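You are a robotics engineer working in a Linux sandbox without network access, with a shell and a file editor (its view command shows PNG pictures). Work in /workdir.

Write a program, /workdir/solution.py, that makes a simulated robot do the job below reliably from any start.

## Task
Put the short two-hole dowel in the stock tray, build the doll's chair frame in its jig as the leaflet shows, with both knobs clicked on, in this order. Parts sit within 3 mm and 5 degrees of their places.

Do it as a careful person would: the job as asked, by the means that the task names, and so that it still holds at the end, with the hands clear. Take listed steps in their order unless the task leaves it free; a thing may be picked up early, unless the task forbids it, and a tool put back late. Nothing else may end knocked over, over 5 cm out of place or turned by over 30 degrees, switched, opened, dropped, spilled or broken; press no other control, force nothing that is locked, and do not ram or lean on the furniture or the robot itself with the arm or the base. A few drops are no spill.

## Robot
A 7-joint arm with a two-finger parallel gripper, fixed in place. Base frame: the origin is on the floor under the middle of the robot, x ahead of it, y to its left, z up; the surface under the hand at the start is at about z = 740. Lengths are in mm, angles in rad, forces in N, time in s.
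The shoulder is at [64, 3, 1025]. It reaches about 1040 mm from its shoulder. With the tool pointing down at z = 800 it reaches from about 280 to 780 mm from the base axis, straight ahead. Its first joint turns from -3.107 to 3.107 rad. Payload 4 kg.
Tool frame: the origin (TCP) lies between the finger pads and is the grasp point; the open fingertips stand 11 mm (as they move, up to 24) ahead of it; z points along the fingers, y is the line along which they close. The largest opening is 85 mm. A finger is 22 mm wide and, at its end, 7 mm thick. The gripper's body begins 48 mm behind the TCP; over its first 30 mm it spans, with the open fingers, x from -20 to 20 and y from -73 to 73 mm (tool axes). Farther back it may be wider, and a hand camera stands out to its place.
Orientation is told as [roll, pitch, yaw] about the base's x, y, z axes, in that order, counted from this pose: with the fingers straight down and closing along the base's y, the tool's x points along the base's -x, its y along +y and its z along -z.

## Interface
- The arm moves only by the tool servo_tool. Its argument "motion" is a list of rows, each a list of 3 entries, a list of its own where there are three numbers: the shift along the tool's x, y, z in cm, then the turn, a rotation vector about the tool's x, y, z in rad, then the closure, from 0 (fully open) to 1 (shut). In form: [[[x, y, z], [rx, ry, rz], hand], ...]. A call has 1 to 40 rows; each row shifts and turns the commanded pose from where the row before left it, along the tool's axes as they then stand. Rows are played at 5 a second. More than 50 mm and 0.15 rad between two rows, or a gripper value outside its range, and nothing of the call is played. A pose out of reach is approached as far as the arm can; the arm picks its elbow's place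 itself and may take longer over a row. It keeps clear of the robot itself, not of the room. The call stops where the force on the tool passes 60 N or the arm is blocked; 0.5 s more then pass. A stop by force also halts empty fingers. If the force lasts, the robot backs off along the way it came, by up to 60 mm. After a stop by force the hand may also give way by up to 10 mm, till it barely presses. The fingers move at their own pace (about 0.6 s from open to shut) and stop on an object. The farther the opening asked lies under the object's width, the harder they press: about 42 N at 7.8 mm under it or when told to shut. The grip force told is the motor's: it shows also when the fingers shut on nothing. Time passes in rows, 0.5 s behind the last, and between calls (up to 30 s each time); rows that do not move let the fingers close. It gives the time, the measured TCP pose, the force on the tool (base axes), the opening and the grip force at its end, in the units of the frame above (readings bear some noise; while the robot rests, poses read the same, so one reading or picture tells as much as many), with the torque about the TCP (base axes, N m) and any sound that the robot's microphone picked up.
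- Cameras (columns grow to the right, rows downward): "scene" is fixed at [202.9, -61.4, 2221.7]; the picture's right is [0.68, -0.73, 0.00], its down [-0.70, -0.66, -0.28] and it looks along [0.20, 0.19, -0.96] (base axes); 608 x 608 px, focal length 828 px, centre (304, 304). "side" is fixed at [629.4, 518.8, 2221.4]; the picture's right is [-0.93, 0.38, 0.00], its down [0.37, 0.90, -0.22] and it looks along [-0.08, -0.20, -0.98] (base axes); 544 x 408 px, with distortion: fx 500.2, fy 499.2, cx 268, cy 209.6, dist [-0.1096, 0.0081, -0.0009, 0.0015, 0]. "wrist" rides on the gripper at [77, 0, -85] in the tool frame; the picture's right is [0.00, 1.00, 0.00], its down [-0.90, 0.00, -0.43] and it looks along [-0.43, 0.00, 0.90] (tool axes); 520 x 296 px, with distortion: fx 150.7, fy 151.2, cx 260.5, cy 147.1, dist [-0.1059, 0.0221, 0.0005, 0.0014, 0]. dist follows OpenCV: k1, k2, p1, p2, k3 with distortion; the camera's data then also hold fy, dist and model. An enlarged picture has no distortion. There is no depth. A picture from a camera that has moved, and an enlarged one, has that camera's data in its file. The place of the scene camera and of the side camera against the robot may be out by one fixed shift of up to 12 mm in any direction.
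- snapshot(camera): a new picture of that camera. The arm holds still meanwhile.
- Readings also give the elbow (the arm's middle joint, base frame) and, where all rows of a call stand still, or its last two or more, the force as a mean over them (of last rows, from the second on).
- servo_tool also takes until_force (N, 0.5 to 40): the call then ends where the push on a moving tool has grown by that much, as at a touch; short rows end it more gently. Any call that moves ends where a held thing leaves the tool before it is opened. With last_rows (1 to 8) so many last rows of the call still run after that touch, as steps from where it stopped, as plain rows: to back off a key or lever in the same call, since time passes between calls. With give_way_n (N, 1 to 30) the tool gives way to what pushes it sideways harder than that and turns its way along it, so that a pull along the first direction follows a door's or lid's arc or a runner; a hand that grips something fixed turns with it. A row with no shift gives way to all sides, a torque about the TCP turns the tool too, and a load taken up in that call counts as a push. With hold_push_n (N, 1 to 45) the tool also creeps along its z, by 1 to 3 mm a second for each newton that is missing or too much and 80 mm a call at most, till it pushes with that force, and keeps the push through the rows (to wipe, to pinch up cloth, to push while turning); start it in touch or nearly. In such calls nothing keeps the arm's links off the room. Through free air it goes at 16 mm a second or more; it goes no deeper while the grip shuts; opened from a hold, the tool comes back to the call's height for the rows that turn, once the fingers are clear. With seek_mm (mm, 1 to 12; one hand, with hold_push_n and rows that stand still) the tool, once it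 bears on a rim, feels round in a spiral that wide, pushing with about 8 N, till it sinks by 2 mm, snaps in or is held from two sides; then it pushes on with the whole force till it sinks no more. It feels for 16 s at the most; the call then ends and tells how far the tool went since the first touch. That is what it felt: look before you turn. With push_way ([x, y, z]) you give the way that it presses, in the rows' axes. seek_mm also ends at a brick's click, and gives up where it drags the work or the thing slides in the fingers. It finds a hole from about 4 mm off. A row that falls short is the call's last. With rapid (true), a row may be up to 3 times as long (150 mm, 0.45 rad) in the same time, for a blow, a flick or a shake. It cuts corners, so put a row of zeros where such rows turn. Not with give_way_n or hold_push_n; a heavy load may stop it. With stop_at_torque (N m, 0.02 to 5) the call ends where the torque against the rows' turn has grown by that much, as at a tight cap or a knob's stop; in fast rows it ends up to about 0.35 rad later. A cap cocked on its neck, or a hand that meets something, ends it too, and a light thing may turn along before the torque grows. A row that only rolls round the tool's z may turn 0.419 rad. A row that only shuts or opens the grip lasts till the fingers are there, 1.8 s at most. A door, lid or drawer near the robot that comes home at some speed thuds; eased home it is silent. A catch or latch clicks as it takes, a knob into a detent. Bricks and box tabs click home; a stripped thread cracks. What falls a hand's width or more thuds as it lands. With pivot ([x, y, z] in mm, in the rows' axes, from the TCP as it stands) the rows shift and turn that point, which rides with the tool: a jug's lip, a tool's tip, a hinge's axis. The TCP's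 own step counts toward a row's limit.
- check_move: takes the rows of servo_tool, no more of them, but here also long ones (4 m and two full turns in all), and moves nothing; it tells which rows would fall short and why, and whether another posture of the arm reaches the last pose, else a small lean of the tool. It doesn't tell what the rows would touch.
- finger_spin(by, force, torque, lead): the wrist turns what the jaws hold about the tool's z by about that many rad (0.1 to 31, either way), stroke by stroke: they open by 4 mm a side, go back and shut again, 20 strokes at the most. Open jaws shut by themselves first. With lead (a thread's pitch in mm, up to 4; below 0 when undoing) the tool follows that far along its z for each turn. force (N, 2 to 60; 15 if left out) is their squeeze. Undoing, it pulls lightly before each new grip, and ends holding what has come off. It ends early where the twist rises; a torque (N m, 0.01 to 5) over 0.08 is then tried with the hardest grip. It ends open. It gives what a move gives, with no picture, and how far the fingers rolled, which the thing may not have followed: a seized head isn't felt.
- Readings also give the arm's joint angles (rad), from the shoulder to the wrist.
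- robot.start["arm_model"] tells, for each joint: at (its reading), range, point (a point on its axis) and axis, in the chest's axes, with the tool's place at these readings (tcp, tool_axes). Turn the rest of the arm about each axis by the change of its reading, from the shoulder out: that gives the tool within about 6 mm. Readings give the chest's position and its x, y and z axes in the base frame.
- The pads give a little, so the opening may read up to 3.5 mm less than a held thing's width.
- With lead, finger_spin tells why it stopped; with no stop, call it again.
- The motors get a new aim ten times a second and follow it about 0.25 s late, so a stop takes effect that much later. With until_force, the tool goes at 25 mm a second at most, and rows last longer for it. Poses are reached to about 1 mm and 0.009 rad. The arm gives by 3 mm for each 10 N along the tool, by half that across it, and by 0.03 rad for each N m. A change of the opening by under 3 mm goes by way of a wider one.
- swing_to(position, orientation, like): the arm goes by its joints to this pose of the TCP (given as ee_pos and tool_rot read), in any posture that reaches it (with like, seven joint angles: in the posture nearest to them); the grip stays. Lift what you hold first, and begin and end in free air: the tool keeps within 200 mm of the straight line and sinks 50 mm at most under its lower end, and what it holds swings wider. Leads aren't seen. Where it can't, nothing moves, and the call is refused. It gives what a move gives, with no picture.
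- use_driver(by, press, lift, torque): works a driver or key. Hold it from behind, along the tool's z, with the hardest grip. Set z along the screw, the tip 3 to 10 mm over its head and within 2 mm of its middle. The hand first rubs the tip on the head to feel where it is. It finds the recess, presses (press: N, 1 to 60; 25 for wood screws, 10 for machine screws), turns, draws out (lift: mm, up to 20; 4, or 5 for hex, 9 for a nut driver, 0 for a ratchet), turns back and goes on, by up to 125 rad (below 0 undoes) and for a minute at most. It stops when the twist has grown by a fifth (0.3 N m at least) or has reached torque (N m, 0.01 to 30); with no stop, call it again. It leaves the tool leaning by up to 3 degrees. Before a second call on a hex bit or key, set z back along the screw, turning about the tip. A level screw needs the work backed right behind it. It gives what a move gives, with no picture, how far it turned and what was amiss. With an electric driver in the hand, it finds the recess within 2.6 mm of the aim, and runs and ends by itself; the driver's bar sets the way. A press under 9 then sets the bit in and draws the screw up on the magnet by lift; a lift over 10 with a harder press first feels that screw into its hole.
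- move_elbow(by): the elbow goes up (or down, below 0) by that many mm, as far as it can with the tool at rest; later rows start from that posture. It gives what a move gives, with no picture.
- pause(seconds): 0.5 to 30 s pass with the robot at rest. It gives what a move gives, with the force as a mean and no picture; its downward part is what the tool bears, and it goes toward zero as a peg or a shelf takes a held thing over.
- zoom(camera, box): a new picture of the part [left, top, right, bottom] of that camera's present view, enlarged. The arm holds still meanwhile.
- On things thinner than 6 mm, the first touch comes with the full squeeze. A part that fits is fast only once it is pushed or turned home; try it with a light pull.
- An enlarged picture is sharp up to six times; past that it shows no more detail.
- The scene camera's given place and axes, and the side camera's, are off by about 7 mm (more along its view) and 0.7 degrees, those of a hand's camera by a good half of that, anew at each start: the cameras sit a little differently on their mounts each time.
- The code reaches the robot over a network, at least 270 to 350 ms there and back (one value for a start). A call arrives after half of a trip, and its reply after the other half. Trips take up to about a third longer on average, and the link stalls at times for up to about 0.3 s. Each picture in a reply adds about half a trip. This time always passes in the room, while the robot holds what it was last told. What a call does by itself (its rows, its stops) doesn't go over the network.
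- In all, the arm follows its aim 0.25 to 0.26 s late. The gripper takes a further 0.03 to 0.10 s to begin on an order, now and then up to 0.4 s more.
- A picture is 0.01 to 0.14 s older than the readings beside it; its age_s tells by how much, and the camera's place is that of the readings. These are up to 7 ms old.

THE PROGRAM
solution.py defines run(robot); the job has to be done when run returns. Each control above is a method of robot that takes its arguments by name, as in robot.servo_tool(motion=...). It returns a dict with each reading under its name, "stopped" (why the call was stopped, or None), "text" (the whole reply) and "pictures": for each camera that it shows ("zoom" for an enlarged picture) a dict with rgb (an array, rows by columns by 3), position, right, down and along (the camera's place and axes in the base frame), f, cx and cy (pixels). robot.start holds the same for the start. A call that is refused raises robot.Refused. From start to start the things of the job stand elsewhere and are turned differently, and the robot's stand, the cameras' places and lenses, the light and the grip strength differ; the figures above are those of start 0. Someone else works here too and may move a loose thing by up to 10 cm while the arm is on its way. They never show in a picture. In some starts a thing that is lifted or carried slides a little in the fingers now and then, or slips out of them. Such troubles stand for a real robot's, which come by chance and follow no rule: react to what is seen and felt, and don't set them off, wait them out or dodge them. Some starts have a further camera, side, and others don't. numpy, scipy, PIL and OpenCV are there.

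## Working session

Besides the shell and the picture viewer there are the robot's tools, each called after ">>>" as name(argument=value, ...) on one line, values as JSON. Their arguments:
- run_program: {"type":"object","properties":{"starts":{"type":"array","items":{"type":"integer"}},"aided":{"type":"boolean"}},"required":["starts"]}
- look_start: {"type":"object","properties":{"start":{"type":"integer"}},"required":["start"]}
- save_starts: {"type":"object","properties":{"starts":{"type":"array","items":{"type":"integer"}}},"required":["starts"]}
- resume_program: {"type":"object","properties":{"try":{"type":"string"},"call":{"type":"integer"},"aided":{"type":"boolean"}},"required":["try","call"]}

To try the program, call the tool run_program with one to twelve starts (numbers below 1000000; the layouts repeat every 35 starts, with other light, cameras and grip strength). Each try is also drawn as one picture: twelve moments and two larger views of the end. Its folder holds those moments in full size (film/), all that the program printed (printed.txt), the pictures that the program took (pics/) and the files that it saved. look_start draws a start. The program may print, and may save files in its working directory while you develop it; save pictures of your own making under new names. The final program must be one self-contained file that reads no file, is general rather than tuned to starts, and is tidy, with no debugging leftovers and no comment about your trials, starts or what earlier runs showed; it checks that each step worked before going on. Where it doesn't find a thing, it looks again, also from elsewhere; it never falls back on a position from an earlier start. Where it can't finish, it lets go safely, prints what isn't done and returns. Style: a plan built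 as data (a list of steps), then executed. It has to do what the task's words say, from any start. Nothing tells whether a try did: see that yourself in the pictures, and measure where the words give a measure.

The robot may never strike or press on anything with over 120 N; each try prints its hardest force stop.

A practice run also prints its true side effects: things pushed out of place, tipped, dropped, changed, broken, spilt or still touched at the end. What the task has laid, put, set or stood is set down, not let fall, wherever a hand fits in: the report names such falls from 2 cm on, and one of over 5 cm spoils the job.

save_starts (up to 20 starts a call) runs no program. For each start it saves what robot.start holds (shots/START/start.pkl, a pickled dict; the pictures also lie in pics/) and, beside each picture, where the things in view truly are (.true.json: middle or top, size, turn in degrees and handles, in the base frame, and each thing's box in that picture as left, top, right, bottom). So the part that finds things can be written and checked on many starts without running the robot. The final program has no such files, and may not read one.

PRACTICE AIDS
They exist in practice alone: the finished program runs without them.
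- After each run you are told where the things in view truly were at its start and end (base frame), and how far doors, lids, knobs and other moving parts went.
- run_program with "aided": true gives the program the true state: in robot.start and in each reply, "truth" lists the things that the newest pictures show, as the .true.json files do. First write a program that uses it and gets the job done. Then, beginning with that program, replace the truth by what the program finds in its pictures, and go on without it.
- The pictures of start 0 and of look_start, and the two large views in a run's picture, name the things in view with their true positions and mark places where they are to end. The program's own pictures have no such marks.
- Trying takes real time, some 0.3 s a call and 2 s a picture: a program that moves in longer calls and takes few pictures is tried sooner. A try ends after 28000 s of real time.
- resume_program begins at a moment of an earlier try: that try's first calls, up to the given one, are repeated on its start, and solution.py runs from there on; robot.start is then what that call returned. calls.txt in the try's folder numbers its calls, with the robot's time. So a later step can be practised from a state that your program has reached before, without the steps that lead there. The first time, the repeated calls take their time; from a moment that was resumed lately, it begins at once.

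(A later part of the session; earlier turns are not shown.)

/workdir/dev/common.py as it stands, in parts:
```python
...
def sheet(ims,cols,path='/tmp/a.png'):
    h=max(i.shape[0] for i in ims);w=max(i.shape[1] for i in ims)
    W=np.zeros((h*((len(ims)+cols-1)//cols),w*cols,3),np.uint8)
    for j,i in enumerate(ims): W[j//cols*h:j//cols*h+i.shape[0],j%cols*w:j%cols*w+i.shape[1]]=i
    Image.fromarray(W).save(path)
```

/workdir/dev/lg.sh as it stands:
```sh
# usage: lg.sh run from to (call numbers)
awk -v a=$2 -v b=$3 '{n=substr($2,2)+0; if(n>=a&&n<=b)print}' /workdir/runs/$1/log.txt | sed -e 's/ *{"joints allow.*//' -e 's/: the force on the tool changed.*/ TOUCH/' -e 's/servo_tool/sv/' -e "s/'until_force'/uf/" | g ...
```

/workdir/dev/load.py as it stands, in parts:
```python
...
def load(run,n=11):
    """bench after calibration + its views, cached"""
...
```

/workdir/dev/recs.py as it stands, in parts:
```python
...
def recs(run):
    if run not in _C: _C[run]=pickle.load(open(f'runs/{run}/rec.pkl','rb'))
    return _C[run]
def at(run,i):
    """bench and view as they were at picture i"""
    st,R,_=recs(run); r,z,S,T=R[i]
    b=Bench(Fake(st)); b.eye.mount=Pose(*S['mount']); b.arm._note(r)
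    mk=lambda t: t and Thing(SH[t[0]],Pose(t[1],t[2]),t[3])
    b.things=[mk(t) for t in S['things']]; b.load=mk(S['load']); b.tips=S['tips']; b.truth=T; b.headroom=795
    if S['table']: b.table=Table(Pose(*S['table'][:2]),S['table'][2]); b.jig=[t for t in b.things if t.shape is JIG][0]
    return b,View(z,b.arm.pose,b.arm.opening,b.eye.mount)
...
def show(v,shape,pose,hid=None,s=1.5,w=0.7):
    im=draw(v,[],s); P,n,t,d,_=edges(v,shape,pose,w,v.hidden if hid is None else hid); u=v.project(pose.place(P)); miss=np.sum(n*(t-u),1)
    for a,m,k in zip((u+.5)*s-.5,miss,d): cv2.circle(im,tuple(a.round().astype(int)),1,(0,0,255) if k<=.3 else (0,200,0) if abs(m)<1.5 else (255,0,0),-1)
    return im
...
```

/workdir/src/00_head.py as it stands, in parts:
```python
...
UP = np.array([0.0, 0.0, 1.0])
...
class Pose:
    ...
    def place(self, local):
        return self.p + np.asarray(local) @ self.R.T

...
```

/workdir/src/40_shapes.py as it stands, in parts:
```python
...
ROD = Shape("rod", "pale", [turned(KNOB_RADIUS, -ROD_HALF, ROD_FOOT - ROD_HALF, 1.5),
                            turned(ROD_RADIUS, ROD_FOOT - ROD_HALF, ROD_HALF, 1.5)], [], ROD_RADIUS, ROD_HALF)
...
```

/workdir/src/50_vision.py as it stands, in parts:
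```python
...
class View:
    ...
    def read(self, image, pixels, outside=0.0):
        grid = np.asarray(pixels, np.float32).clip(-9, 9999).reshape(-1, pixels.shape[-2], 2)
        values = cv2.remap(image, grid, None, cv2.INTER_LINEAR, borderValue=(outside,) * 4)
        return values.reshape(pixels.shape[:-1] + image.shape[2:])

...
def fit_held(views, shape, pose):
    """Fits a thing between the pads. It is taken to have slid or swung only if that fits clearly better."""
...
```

>>> run_program(starts=[8,16,20,29], aided=true)

```text
start 8: the program ran to its end; ended at 1253 s after 468 calls; force stops 0; side effects: none; picture: runs/022_start8/film.png
truly, at the start (base frame, mm): short two-hole dowel middle [-9.0, -556.0, 753.0], turned -134.0 degrees; stock tray inside top [332.0, -262.0, 745.0], turned -135.0 degrees; knobbed rod middle [150.0, -672.0, 758.0], turned -56.0 degrees; four-hole rail middle [123.0, -628.0, 765.0], turned -145.0 degrees; frame bead middle [444.0, -335.0, 751.0], turned 30.0 degrees; frame bead middle [595.0, -278.0, 751.0], turned -114.0 degrees; corded sleeve middle [364.0, -336.0, 774.0], turned -36.0 degrees; knobbed rod middle [179.0, -713.0, 758.0], turned -56.0 degrees; four-hole rail middle [180.0, -829.0, 753.0], turned 11.0 degrees; frame bead middle [602.0, -354.0, 751.0], turned -115.0 degrees; frame bead middle [505.0, -458.0, 751.0], turned 64.0 degrees; corded sleeve middle [472.0, -75.0, 774.0], turned 124.0 degrees; end knob middle [533.0, -185.0, 752.0], turned -92.0 degrees; end knob middle [710.0, -219.0, 752.0], turned 55.0 degrees; stock tray middle [332.0, -262.0, 755.0], turned -135.0 degrees; long dowel rest middle [150.0, -668.0, 748.0], turned -145.0 degrees
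truly, at the end (base frame, mm): short two-hole dowel middle [332.0, -264.0, 758.0], turned -135.0 degrees; stock tray inside top [332.0, -262.0, 745.0], turned -135.0 degrees; knobbed rod middle [451.0, -398.0, 847.0], turned -113.0 degrees; four-hole rail middle [389.0, -460.0, 785.0], turned -135.0 degrees; frame bead middle [452.0, -398.0, 808.0], turned 121.0 degrees; frame bead middle [326.0, -522.0, 898.0], turned -175.0 degrees; corded sleeve middle [452.0, -398.0, 853.0], turned -56.0 degrees; knobbed rod middle [326.0, -522.0, 847.0], turned -136.0 degrees; four-hole rail middle [389.0, -460.0, 922.0], turned -135.0 degrees; frame bead middle [327.0, -522.0, 808.0], turned -156.0 degrees; frame bead middle [452.0, -398.0, 898.0], turned 65.0 degrees; corded sleeve middle [326.0, -522.0, 853.0], turned 35.0 degrees; end knob middle [451.0, -398.0, 948.0], turned -152.0 degrees; end knob middle [326.0, -522.0, 948.0], turned -25.0 degrees; stock tray middle [332.0, -262.0, 755.0], turned -135.0 degrees; long dowel rest middle [150.0, -668.0, 748.0], turned -145.0 degrees
thread the second orange bead on: the orange bead had to be moved first
thread the upper rail on by its inner holes: the rail had to be moved first
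t 1252.7 calls 466 pics 115

start 16: the program ran to its end; ended at 1284 s after 482 calls; force stops 0; side effects: none; picture: runs/022_start16/film.png
truly, at the start (base frame, mm): short two-hole dowel middle [314.0, -522.0, 753.0], turned 89.0 degrees; stock tray inside top [329.0, -124.0, 745.0], turned 98.0 degrees; knobbed rod middle [472.0, -477.0, 758.0], turned 8.0 degrees; four-hole rail middle [446.0, -187.0, 753.0], turned 91.0 degrees; frame bead middle [386.0, 147.0, 751.0], turned -115.0 degrees; frame bead middle [608.0, -70.0, 751.0], turned -23.0 degrees; corded sleeve middle [424.0, 79.0, 774.0], turned -31.0 degrees; knobbed rod middle [522.0, -470.0, 758.0], turned 8.0 degrees; four-hole rail middle [611.0, -362.0, 753.0], turned -101.0 degrees; frame bead middle [562.0, 53.0, 751.0], turned 75.0 degrees; frame bead middle [274.0, 229.0, 751.0], turned -131.0 degrees; corded sleeve middle [428.0, 5.0, 774.0], turned -143.0 degrees; end knob middle [633.0, -159.0, 752.0], turned -55.0 degrees; end knob middle [568.0, 121.0, 752.0], turned -40.0 degrees; stock tray middle [329.0, -124.0, 755.0], turned 98.0 degrees; chair frame leaflet middle [809.0, -181.0, 873.0], turned -91.0 degrees
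truly, at the end (base frame, mm): short two-hole dowel middle [329.0, -123.0, 758.0], turned -82.0 degrees; stock tray inside top [329.0, -124.0, 745.0], turned 98.0 degrees; knobbed rod middle [500.0, -62.0, 847.0], turned 45.0 degrees; four-hole rail middle [500.0, -150.0, 922.0], turned 90.0 degrees; frame bead middle [499.0, -62.0, 808.0], turned -65.0 degrees; frame bead middle [500.0, -238.0, 898.0], turned -43.0 degrees; corded sleeve middle [500.0, -237.0, 853.0], turned -21.0 degrees; knobbed rod middle [500.0, -238.0, 847.0], turned -79.0 degrees; four-hole rail middle [500.0, -150.0, 785.0], turned -90.0 degrees; frame bead middle [500.0, -238.0, 808.0], turned 25.0 degrees; frame bead middle [499.0, -62.0, 898.0], turned 140.0 degrees; corded sleeve middle [499.0, -62.0, 853.0], turned -133.0 degrees; end knob middle [500.0, -238.0, 948.0], turned -85.0 degrees; end knob middle [500.0, -62.0, 948.0], turned -41.0 degrees; stock tray middle [329.0, -124.0, 755.0], turned 98.0 degrees; long dowel rest middle [469.0, -475.0, 748.0], turned -82.0 degrees
stand the first rod in the jig: the rod was not in its place
thread the upper rail on by its inner holes: the rail had to be moved first
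t 1283.1 calls 481 pics 117

start 20: the program ran to its end; ended at 1198 s after 459 calls; force stops 0; side effects: none; picture: runs/022_start20/film.png
truly, at the start (base frame, mm): short two-hole dowel middle [340.0, -215.0, 763.0], turned 86.0 degrees; stock tray inside top [349.0, 118.0, 745.0], turned 90.0 degrees; knobbed rod middle [451.0, -369.0, 758.0], turned -6.0 degrees; four-hole rail middle [423.0, -79.0, 753.0], turned -91.0 degrees; frame bead middle [594.0, 14.0, 751.0], turned 6.0 degrees; frame bead middle [558.0, 185.0, 751.0], turned 150.0 degrees; corded sleeve middle [545.0, 238.0, 774.0], turned -49.0 degrees; knobbed rod middle [502.0, -373.0, 758.0], turned -6.0 degrees; four-hole rail middle [581.0, -338.0, 762.0], turned -109.0 degrees; frame bead middle [305.0, 344.0, 751.0], turned 123.0 degrees; frame bead middle [489.0, 228.0, 751.0], turned -6.0 degrees; corded sleeve middle [547.0, 297.0, 774.0], turned -159.0 degrees; end knob middle [437.0, 121.0, 752.0], turned 171.0 degrees; end knob middle [596.0, 349.0, 752.0], turned 97.0 degrees; chair frame leaflet middle [778.0, 30.0, 873.0], turned -99.0 degrees; long dowel rest middle [448.0, -366.0, 748.0], turned -94.0 degrees
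truly, at the end (base frame, mm): short two-hole dowel middle [350.0, 116.0, 758.0], turned -90.0 degrees; stock tray inside top [349.0, 118.0, 745.0], turned 90.0 degrees; knobbed rod middle [500.0, 38.0, 847.0], turned -64.0 degrees; four-hole rail middle [500.0, -49.0, 922.0], turned -90.0 degrees; frame bead middle [500.0, -137.0, 808.0], turned -24.0 degrees; frame bead middle [500.0, -138.0, 898.0], turned 111.0 degrees; corded sleeve middle [500.0, -138.0, 853.0], turned -109.0 degrees; knobbed rod middle [500.0, -138.0, 847.0], turned 45.0 degrees; four-hole rail middle [500.0, -49.0, 785.0], turned 90.0 degrees; frame bead middle [500.0, 38.0, 808.0], turned 2.0 degrees; frame bead middle [500.0, 38.0, 898.0], turned -38.0 degrees; corded sleeve middle [500.0, 39.0, 853.0], turned -179.0 degrees; end knob middle [500.0, 38.0, 948.0], turned 161.0 degrees; end knob middle [500.0, -138.0, 948.0], turned -14.0 degrees; stock tray middle [349.0, 118.0, 755.0], turned 90.0 degrees; long dowel rest middle [447.0, -365.0, 748.0], turned -94.0 degrees
t 1197.2 calls 455 pics 113

start 29: the program ran to its end; ended at 1058 s after 418 calls; force stops 0; side effects: none; picture: runs/022_start29/film.png
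truly, at the start (base frame, mm): short two-hole dowel middle [652.0, -102.0, 763.0], turned -58.0 degrees; stock tray inside top [297.0, 226.0, 745.0], turned -45.0 degrees; knobbed rod middle [702.0, 21.0, 758.0], turned 32.0 degrees; four-hole rail middle [657.0, -3.0, 765.0], turned -59.0 degrees; frame bead middle [355.0, 320.0, 751.0], turned -74.0 degrees; frame bead middle [599.0, 287.0, 751.0], turned -7.0 degrees; corded sleeve middle [352.0, 466.0, 774.0], turned 89.0 degrees; knobbed rod middle [745.0, 48.0, 758.0], turned 32.0 degrees; four-hole rail middle [856.0, 50.0, 753.0], turned 107.0 degrees; frame bead middle [436.0, 241.0, 751.0], turned -161.0 degrees; frame bead middle [254.0, 459.0, 751.0], turned -90.0 degrees; corded sleeve middle [327.0, 381.0, 774.0], turned 175.0 degrees; end knob middle [127.0, 397.0, 752.0], turned -114.0 degrees; end knob middle [331.0, 599.0, 752.0], turned 18.0 degrees; stock tray middle [297.0, 226.0, 755.0], turned -45.0 degrees; long dowel rest middle [698.0, 23.0, 748.0], turned -59.0 degrees
truly, at the end (base frame, mm): short two-hole dowel middle [299.0, 225.0, 758.0], turned -45.0 degrees; stock tray inside top [297.0, 226.0, 745.0], turned -45.0 degrees; knobbed rod middle [433.0, 345.0, 847.0], turned 113.0 degrees; four-hole rail middle [496.0, 283.0, 785.0], turned -45.0 degrees; frame bead middle [434.0, 345.0, 808.0], turned -92.0 degrees; frame bead middle [433.0, 345.0, 898.0], turned -18.0 degrees; corded sleeve middle [558.0, 221.0, 853.0], turned 59.0 degrees; knobbed rod middle [558.0, 221.0, 847.0], turned -67.0 degrees; four-hole rail middle [496.0, 283.0, 922.0], turned 135.0 degrees; frame bead middle [558.0, 221.0, 808.0], turned -161.0 degrees; frame bead middle [558.0, 221.0, 898.0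], turned -150.0 degrees; corded sleeve middle [434.0, 345.0, 853.0], turned 174.0 degrees; end knob middle [433.0, 345.0, 948.0], turned 161.0 degrees; end knob middle [558.0, 221.0, 948.0], turned -72.0 degrees; stock tray middle [297.0, 226.0, 755.0], turned -45.0 degrees; chair frame leaflet middle [682.0, 396.0, 873.0], turned -47.0 degrees
t 1057.7 calls 414 pics 102
```

```bash
cd /workdir && cp -r src dev/src_022 && python dev/stats.py 022; grep -n "not in its place" runs/022_start16/log.txt | head -3
```

```text
022_start16 #83 rod slid [-1.4 -1.6 -4.8] ang 4 sup 0.97; #94 rod sink touches 5; #131 rod slid [0.  3.9 0. ] ang 4 sup 0.97; #155 refused; #401 ! the rail had to be moved first; #473 knob slid [-0.2  0.7  1.4] ang 5 sup 0.90
022_start20 #90 rail or dowel sink touches 2; #108 refused; #124 rod sink touches 3; #238 refused; #238 refused; #238 refused; #242 orange bead slid [-1.  -3.1  2.6] ang 1 sup 0.98; #247 orange bead slid [-1.1 -3.1  2.6] ang 5 sup 0.98; #249 orange bead probes 2; #309 sleeve slid [ 0.4  1.6 -2. ] ang 4 sup 0.99; #311 sleeve probes 2; #446 knob slid [ 0.  -2.1 -2.5] ang 0 sup 1.00
022_start29 #79 refused; #79 refused; #80 refused; #80 refused; #120 rod slid [ 0.7 -1.9 -1.5] ang 2 sup 0.89; #378 knob slid [-1.4  0.2 -3.4] ang 1 sup 0.96
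022_start8 #121 rod probes 2; #158 rail sink touches 2; #206 set_aside; #206 refused; #206 refused; #222 ! the orange bead had to be moved first; #371 set_aside; #388 ! the rail had to be moved first; #432 knob slid [ 0.  -0.8  0.9] ang 5 sup 0.96
confirm  dowel        n4   med 1.00 dmed 0.4 dmax 1.1 low 0.96(20#42) 1.00(8#41) 1.00(16#43) 1.00(29#43)
confirm  green bead   n8   med 1.00 dmed 0.4 dmax 0.7 low 0.96(29#312) 1.00(16#354) 1.00(8#338) 1.00(16#326)
confirm  knob         n8   med 1.00 dmed 0.6 dmax 1.0 low 1.00(8#422) 1.00(29#395) 1.00(16#462) 1.00(16#436)
confirm  orange bead  n9   med 1.00 dmed 0.4 dmax 0.8 low 0.97(29#170) 0.98(29#198) 1.00(16#240) 1.00(8#228)
confirm  rail         n10  med 1.00 dmed 0.6 dmax 2.2 low 0.99(16#382) 0.99(20#169) 1.00(20#382) 1.00(16#407)
confirm  rod          n9   med 0.99 dmed 1.3 dmax 2.6 low 0.93(16#118) 0.93(20#100) 0.99(8#69) 0.99(29#106)
confirm  sleeve       n8   med 1.00 dmed 0.4 dmax 0.5 low 1.00(16#297) 1.00(16#269) 1.00(29#227) 1.00(8#282)
confirm  tray         n4   med 1.00 dmed 1.2 dmax 1.3 low 0.92(29#54) 0.93(20#80) 1.00(16#53) 1.00(8#52)
grip     dowel        n4   med 1.00 dmed 0.2 dmax 0.4 low 0.94(20#46) 1.00(29#47) 1.00(16#47) 1.00(8#45)
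grip     green bead   n8   med 0.94 dmed 0.4 dmax 1.1 low 0.91(16#330) 0.91(8#314) 0.92(16#358) 0.93(20#330)
grip     knob         n8   med 0.98 dmed 0.3 dmax 0.6 low 0.96(20#414) 0.96(8#426) 0.97(29#372) 0.97(29#399)
grip     orange bead  n9   med 0.98 dmed 0.3 dmax 0.5 low 0.70(29#174) 0.90(29#202) 0.98(20#236) 0.98(16#216)
grip     rail         n10  med 1.00 dmed 0.3 dmax 1.0 low 0.95(29#142) 0.95(16#386) 0.99(8#141) 1.00(20#173)
grip     rod          n9   med 0.98 dmed 0.3 dmax 1.0 low 0.90(16#122) 0.96(16#74) 0.97(8#104) 0.98(16#151)
grip     sleeve       n8   med 1.00 dmed 0.4 dmax 0.6 low 0.99(8#286) 1.00(20#269) 1.00(29#231) 1.00(16#301)
held     green bead   n8   med 0.89 dmed 0.4 dmax 1.6 low 0.82(16#337) 0.84(29#295) 0.85(8#321) 0.86(20#337)
held     knob         n8   med 0.96 dmed 0.8 dmax 3.7 low 0.89(8#458) 0.90(16#473) 0.91(16#447) 0.96(8#432)
held     orange bead  n9   med 0.98 dmed 0.5 dmax 4.2 low 0.88(16#251) 0.93(16#223) 0.93(20#215) 0.94(8#182)
held     rail         n8   med 0.96 dmed 0.5 dmax 0.7 low 0.89(20#395) 0.94(16#420) 0.95(29#151) 0.96(16#193)
held     rail or dowel n4   med 1.00 dmed 0.2 dmax 0.3 low 0.93(20#82) 1.00(16#55) 1.00(8#54) 1.00(29#56)
held     rod          n10  med 0.97 dmed 0.4 dmax 5.2 low 0.86(8#82) 0.88(8#119) 0.89(29#120) 0.90(8#113)
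held     sleeve       n9   med 0.97 dmed 0.7 dmax 2.6 low 0.91(16#308) 0.93(8#293) 0.93(29#266) 0.96(29#238)
inspect  green bead   n8   med 0.97 dmed 0.6 dmax 1.4 low 0.93(8#358) 0.94(8#330) 0.94(16#346) 0.95(29#304)
inspect  knob         n9   med 0.73 dmed 1.0 dmax 1.6 low 0.20(29#387) 0.59(29#390) 0.70(8#441) 0.73(20#429)
inspect  orange bead  n8   med 1.00 dmed 0.5 dmax 0.8 low 0.96(20#225) 0.98(20#257) 1.00(29#190) 1.00(16#261)
inspect  rail         n8   med 1.00 dmed 0.5 dmax 1.5 low 0.82(16#430) 0.86(20#405) 0.95(8#416) 0.96(29#362)
inspect  rail or dowel n4   med 1.00 dmed 1.0 dmax 1.4 low 0.94(20#95) 1.00(16#65) 1.00(29#66) 1.00(8#64)
inspect  rod          n10  med 0.85 dmed 0.6 dmax 1.3 low 0.07(16#101) 0.11(16#104) 0.84(29#99) 0.84(8#93)
inspect  sleeve       n8   med 0.98 dmed 0.7 dmax 0.9 low 0.92(16#318) 0.92(16#289) 0.93(29#276) 0.94(8#302)
tip                   n68  med 0.76 dmed 0.5 dmax 1.2 low 0.72(#258) 0.72(#249) 0.72(#193) 0.73(#290)
245: 302.1 #113    ! attempt the rod was not in its place
```

View /workdir/runs/022_start16/film.png

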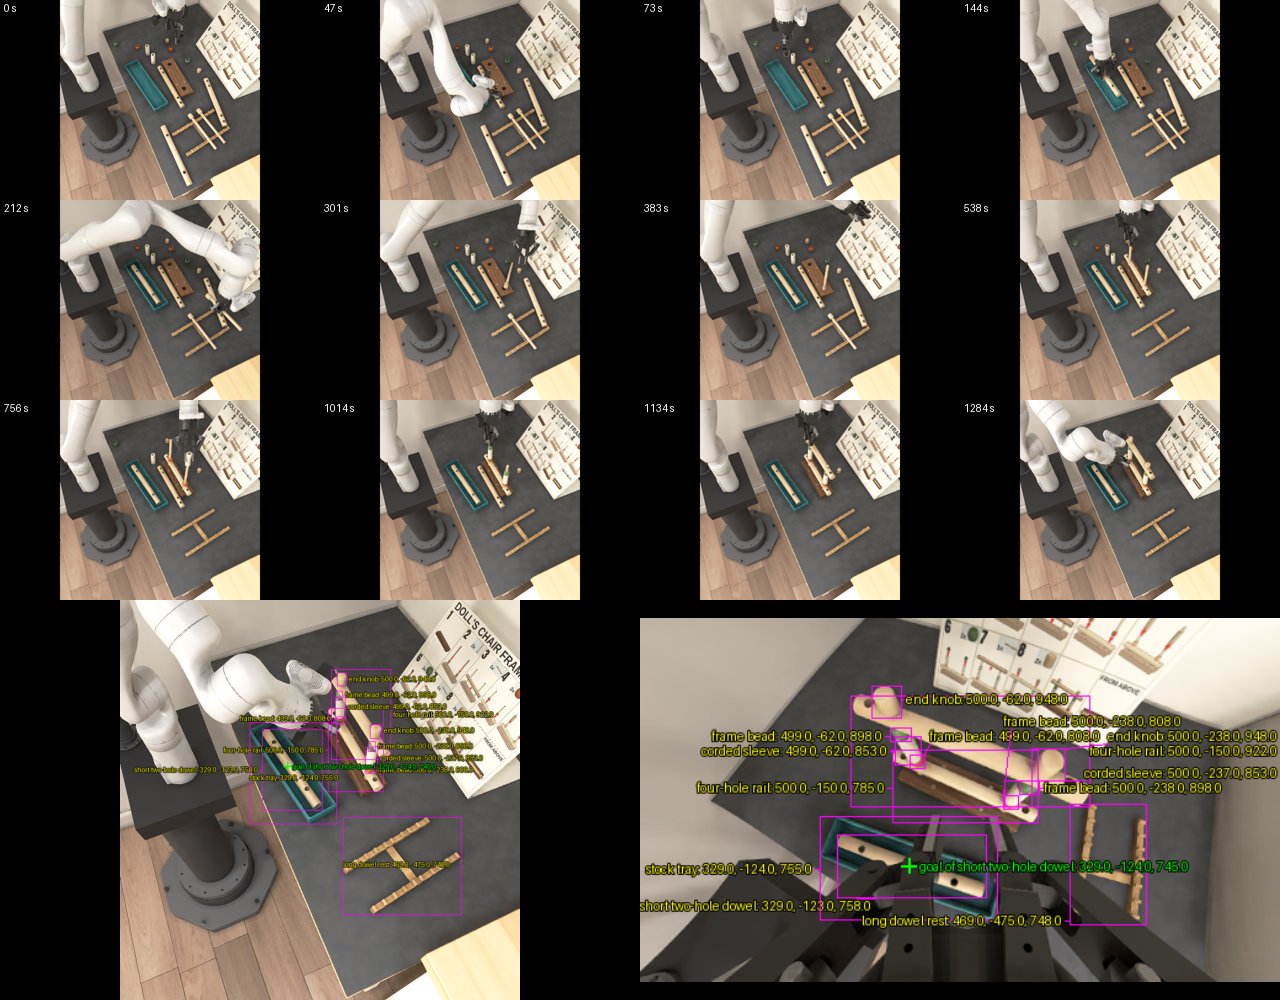

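```bash
cd /workdir && sh dev/lg.sh 022_start16 76 136 175 | grep -v "> travel\|swing_to\|sv 3 \[" | head -90; grep -n "zoom rec" runs/022_start16/log.txt | sed -n 20,34p | tr -s ' ' | cut -d' ' -f3,7 | tr '\n' ' '
```

```text
 209.8 #76 . sv 10 [ 520.3 -462.2 847.2] F [0.1 0.2 0.3] w 12.0 30.2 
 209.8 #76 < fetch cpu 9
 209.8 #76 > fit_in stand the first rod in the jig
 209.8 #76 > carry_to [36] 146.0
 222.6 #79 < travel Hold(lean 85 roll -0 p[9.2 0. 8. ] tilt 85 yroll -0 cost 0.8 q[-1.4 1.1 -0.5 1.5 -0.9 1.5 2.4]) 
 224.0 #80 < carry_to Pose([ 499.7 -238.3 846.8] ax[ 0. -0. 100.]) 
 224.0 #80 > enter stand the first rod in the jig [0, 0]
 226.2 #81 . sv 7 [ 494. -245.5 876.4] F [-0.1 0. -0.4] w 12.0 30.4 
 226.2 #81 > measure_load 
 226.2 #82 . zoom rec 21
 226.2 #83 . zoom rec 22
 226.2 #83 > fit_held [, ] rod Pose([ 499.6 -238.7 884.9] ax[ 0.3 0.3 100. ])
 226.2 #83 < fit_held Fit([ 498.2 -240.3 880.1] ax[-4.2 -4.7 99.8] sup 0.97 n189) 
 230.1 #84 . sv 4 [ 496. -243.5 868.2] F [ 0.5 0.2 -0.3] w 12.0 31.0 
 232.5 #85 . sv 8 {uf: 7} [ 495.9 -243.7 857.7] F [-0.1 0. 3.9] w 12.0 31.0 
 232.5 #85 < enter True 
 232.5 #85 > sink stand the first rod in the jig
 233.8 #86 . sv 2 {uf: 5} [ 496.1 -243.4 857.6] F [0.7 0.8 0.7] w 12.0 30.4 stopped in row 2 TOUCH
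 236.8 #87 . sv 11 [ 495.3 -243.9 857.9] F [ 0.4 0.2 -0.1] w 12.0 30.4 
 238.2 #88 . sv 3 {uf: 5} [ 495.3 -244. 857.9] F [1.9 0.2 0.8] w 12.0 30.8 stopped in row 3 TOUCH
 241.2 #89 . sv 11 [ 495. -243.6 857.9] F [0.2 0. 0.2] w 12.0 31.0 
 242.6 #90 . sv 3 {uf: 6} [ 495.1 -243.7 857.9] F [0.5 0.8 0.8] w 12.0 30.9 stopped in row 3 TOUCH
 245.6 #91 . sv 11 [ 495.2 -243.8 857.9] F [-0.3 0.9 0. ] w 12.0 30.6 
 247.0 #92 . sv 3 {uf: 8} [ 495.7 -243.9 857.7] F [-0.6 -0.2 1.4] w 12.0 30.5 stopped in row 3 TOUCH
 250.0 #93 . sv 11 [ 495.1 -243.5 857.7] F [0.1 0. 0.3] w 12.0 30.3 
 251.6 #94 . sv 3 {uf: 10} [ 495. -244.2 857.3] F [-0.8 0.1 0.6] w 12.0 30.6 stopped in row 3 TOUCH
 251.6 #94 > let_go 146.0
 253.1 #95 . sv 2 [ 495. -244.2 857.2] F [ 0.1 -0. 0.1] w 19.1 0.0 
 256.5 #96 . sv 13 [ 495.2 -243.3 1003.5] F [0.1 0.1 0. ] w 19.1 0.0 
 256.5 #96 > inspect stand the first rod in the jig
 267.1 #100 > measure <rod [ 499.7 -238.3 846.8]>
 267.1 #101 . zoom rec 23
 267.1 #101 < measure Fit([ 499.9 -237.1 846.8] ax[ -0. -0. 100.] sup 0.07 n192) 
 274.7 #103 > measure <rod [ 499.7 -238.3 846.8]>
 274.7 #104 . zoom rec 24
 274.7 #104 < measure Fit([ 498.6 -237.7 846.8] ax[ -0. 0. 100.] sup 0.11 n220) 
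 274.7 #104 > look_for_lost stand the first rod in the jig [ 499.7 -238.3 846.8]
 274.7 #104 > search_for rod [ 510.9 -353.9 802.2]
 280.5 #107 . zoom rec 25
 287.0 #110 . zoom rec 26
 302.1 #113 . zoom rec 27
 302.1 #113 > take_stock [, , ] 
 302.1 #113 < take_stock cpu 3
 302.1 #113 < search_for cpu 5
 302.1 #113 < look_for_lost cpu 5
 302.1 #113 ! attempt the rod was not in its place
 302.1 #113 > attempt stand the first rod in the jig
 302.1 #113 > fetch stand the first rod in the jig
 302.1 #113 > picks <rod [ 471.3 -478.3 757.8]> fit [36] 146.0
 302.1 #113 < picks [110] 
 302.1 #113 > picks <rod [ 566.9 -167.6 762.2]> fit [36] 146.0
 302.1 #113 < picks [442] cpu 11
 302.1 #113 > pick_up [552] False
 302.1 #113 > take_hold [552] False
 321.3 #114 . sv 2 [ 587.7 -217.6 931.9] F [ 0.2 -0.2 0.1] w 19.1 0.0 
 331.0 #115 < travel Hold(lean 75 roll 0 p[-9.7 0. 11.6] tilt 18 yroll 0 cost 2.1 q[-0.1 0.8 0. 1.3 0.3 1.2 0.9]) 
 332.4 #116 > confirm <rod [ 566.9 -167.6 762.2]>
 332.4 #116 > gone_from_view 
 332.4 #117 . zoom rec 28
 332.4 #117 < gone_from_view [] 
 332.4 #117 > measure <rod [ 566.9 -167.6 762.2]>
 332.4 #118 . zoom rec 29
 332.4 #118 < measure Fit([ 566.5 -168.5 762.2] ax[63.5 77. -6.3] sup 0.93 n164) 
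 335.2 #119 . sv 4 [ 574.2 -157.6 815.9] F [-0.1 -0.1 -0.4] w 19.1 0.2 
 338.2 #120 . sv 11 {uf: 5} [ 574.8 -158.8 776.8] F [-0.5 0. 0.6] w 19.1 0.0 
 340.2 #121 . sv 6 {uf: 4} [ 574.9 -158.5 771.4] F [-1.5 0.3 0.1] w 19.1 0.1 
 340.2 #121 > measure <rod [ 566.5 -168.5 762.2]>
 340.2 #122 . zoom rec 30
 340.2 #122 < measure Fit([ 566.7 -168.3 762.2] ax[62.9 77.5 -6.2] sup 0.90 n138) 
 342.1 #123 . sv 2 [ 574.9 -158.8 770.7] F [0. 0.3 0.5] w 12.1 25.8 
 342.1 #123 < take_hold Hold(lean 75 roll 0 p[-9.7 0. 11.6] tilt 18 yroll 0 cost 2.1 q[-0.1 0.8 0. 1.3 0.3 1.2 0.9]) 
 344.7 #124 . sv 9 [ 574.8 -158.8 851.6] F [-0.3 0.3 0.2] w 12.1 26.6 
 344.7 #124 < fetch cpu 15
 344.7 #124 > fit_in stand the first rod in the jig
 344.7 #124 > carry_to [36] 146.0
 359.0 #127 < travel Hold(lean 75 roll -0 p[-9.5 0. 12.1] tilt 75 yroll 0 cost 0.1 q[ 0.2 0.7 0. 1.9 -1.8 -1.4 0.6]) 
 360.4 #128 < carry_to Pose([ 499.7 -238.3 846.8] ax[ -0. -0. 100.]) 
 360.4 #128 > enter stand the first rod in the jig [0, 0]
 362.6 #129 . sv 7 [ 500. -228.3 897.4] F [ 0.4 -0.1 -0.7] w 12.1 26.5 
 362.6 #129 > measure_load 
 362.6 #130 . zoom rec 31
 362.6 #131 . zoom rec 32
 362.6 #131 > fit_held [, ] rod Pose([ 500. -237.6 885.2] ax[ 0.1 0.2 100. ])
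 362.6 #131 < fit_held Fit([ 500. -233.7 885.2] ax[ 0.4 -7.4 99.7] sup 0.97 n210) 
 366.1 #132 . sv 4 [ 499.9 -231.1 883.4] F [ 0.3 -0.1 -0.4] w 12.1 26.7 
 368.5 #133 . sv 8 {uf: 7} [ 500. -232.3 871.2] F [-0.3 -1.1 0. ] w 12.1 26.6 
 368.5 #133 < enter True 
 368.5 #133 > sink stand the first rod in the jig
 369.7 #134 . sv 2 {uf: 5} [ 500.3 -232.2 864.9] F [ 0.3 0.1 -0.3] w 12.1 26.6 
 372.5 #135 . sv 14 {uf: 5} [ 500.3 -232.1 858.1] F [ 0.4 -0.4 0.7] w 12.1 26.4 stopped in row 10 TOUCH
#70 19 #74 20 #82 21 #83 22 #101 23 #104 24 #107 25 #110 26 #113 27 #117 28 #118 29 #122 30 #130 31 #131 32 #141 33 
```

```bash
cd /workdir && cat > /tmp/t.py <<'E'
exec(open('/workdir/dev/recs.py').read())
ims=[]
for ids in ([21,22],[31,32]):
    b,_=at('022_start16',ids[0]); V=[at('022_start16',i)[1] for i in ids]; P=b.arm.pose@b.load.pose; f=fit_held(V,ROD,P)
    print([{k:t[k] for k in t if k not in('box',)} for t in b.truth if 'rod' in t['name']]); print(f.pose.p,f.pose.axis,'foot',f.pose.place(-101*UP),'prior',P.p,'socket',b.jig.pose.place((88,0,26)),b.jig.pose.place((-88,0,26)),'tool z',b.arm.pose.axis,'cam',V[0].camera.p)
    ims+=[show(v,ROD,f.pose,s=1.4) for v in V]
sheet(ims,2)
E
python /tmp/t.py
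```

```text
[{'name': 'knobbed rod', 'centre': [472.0, -477.0, 758.0], 'size': [22.0, 22.0, 202.0], 'yaw': 8.0, 'tilt': 90, 'foot_top_z': [747.0, 769.0]}, {'name': 'knobbed rod', 'centre': [499.0, -239.0, 885.0], 'size': [22.0, 22.0, 202.0], 'yaw': 51.0, 'tilt': 0, 'foot_top_z': [784.0, 986.0]}]
[ 498.17 -240.29  880.11] [-0.04 -0.05  1.  ] foot [ 502.42 -235.57  779.31] prior [ 499.62 -238.71  884.89] socket [499.96 -62.32 765.77] [ 499.74 -238.32  765.77] tool z [ 0.63  0.77 -0.09] cam [ 443.64 -303.89  956.36]
[{'name': 'knobbed rod', 'centre': [472.0, -477.0, 758.0], 'size': [22.0, 22.0, 202.0], 'yaw': 8.0, 'tilt': 90, 'foot_top_z': [747.0, 769.0]}, {'name': 'knobbed rod', 'centre': [500.0, -236.0, 886.0], 'size': [22.0, 22.0, 202.0], 'yaw': -79.0, 'tilt': 6, 'foot_top_z': [784.0, 987.0]}]
[ 500.03 -233.74  885.18] [ 0.   -0.07  1.  ] foot [ 499.67 -226.29  784.46] prior [ 499.99 -237.57  885.16] socket [499.96 -62.32 765.77] [ 499.74 -238.32  765.77] tool z [ 0.   -0.97 -0.26] cam [ 501.73 -165.83  989.24]
```

View /tmp/a.png

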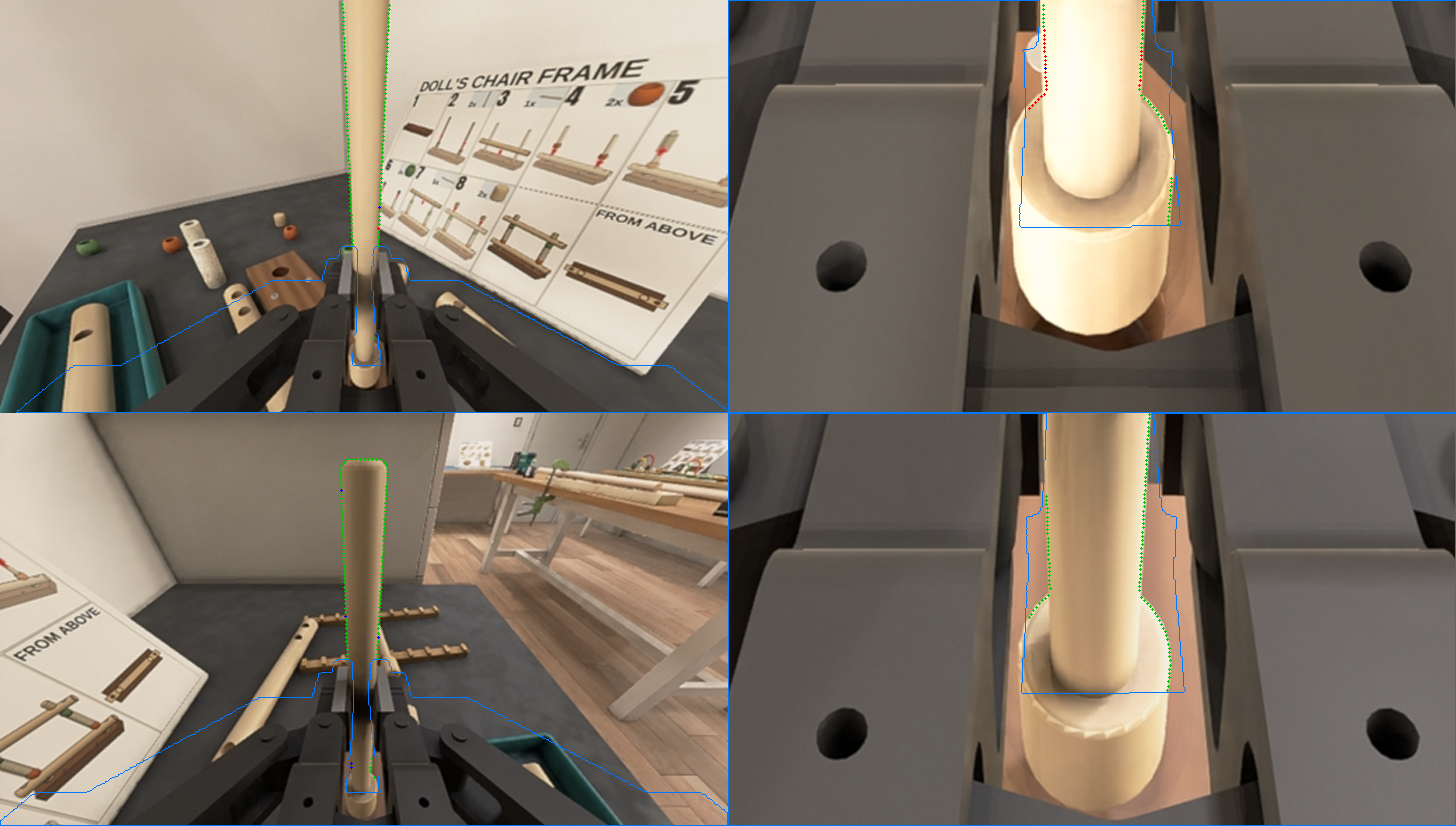

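```bash
cd /workdir && wc -l src/* && ls runs 2>/dev/null | tail -20; ls
```

```text
  102 src/00_head.py
   62 src/10_kin.py
   97 src/20_room.py
  195 src/30_arm.py
  112 src/40_shapes.py
  465 src/50_vision.py
  285 src/60_bench.py
  195 src/70_plan.py
  404 src/80_job.py
 1917 total
016_start16
016_start2
016_start20
016_start29
016_start4
016_start7
016_start8
016_start9
017_start20
018_start20
019_start20
020_start16
020_start20
020_start29
021_start13
021_start14
022_start16
022_start20
022_start29
022_start8
__pycache__
dev
pics
runs
shots
solution.py
src
start0
```

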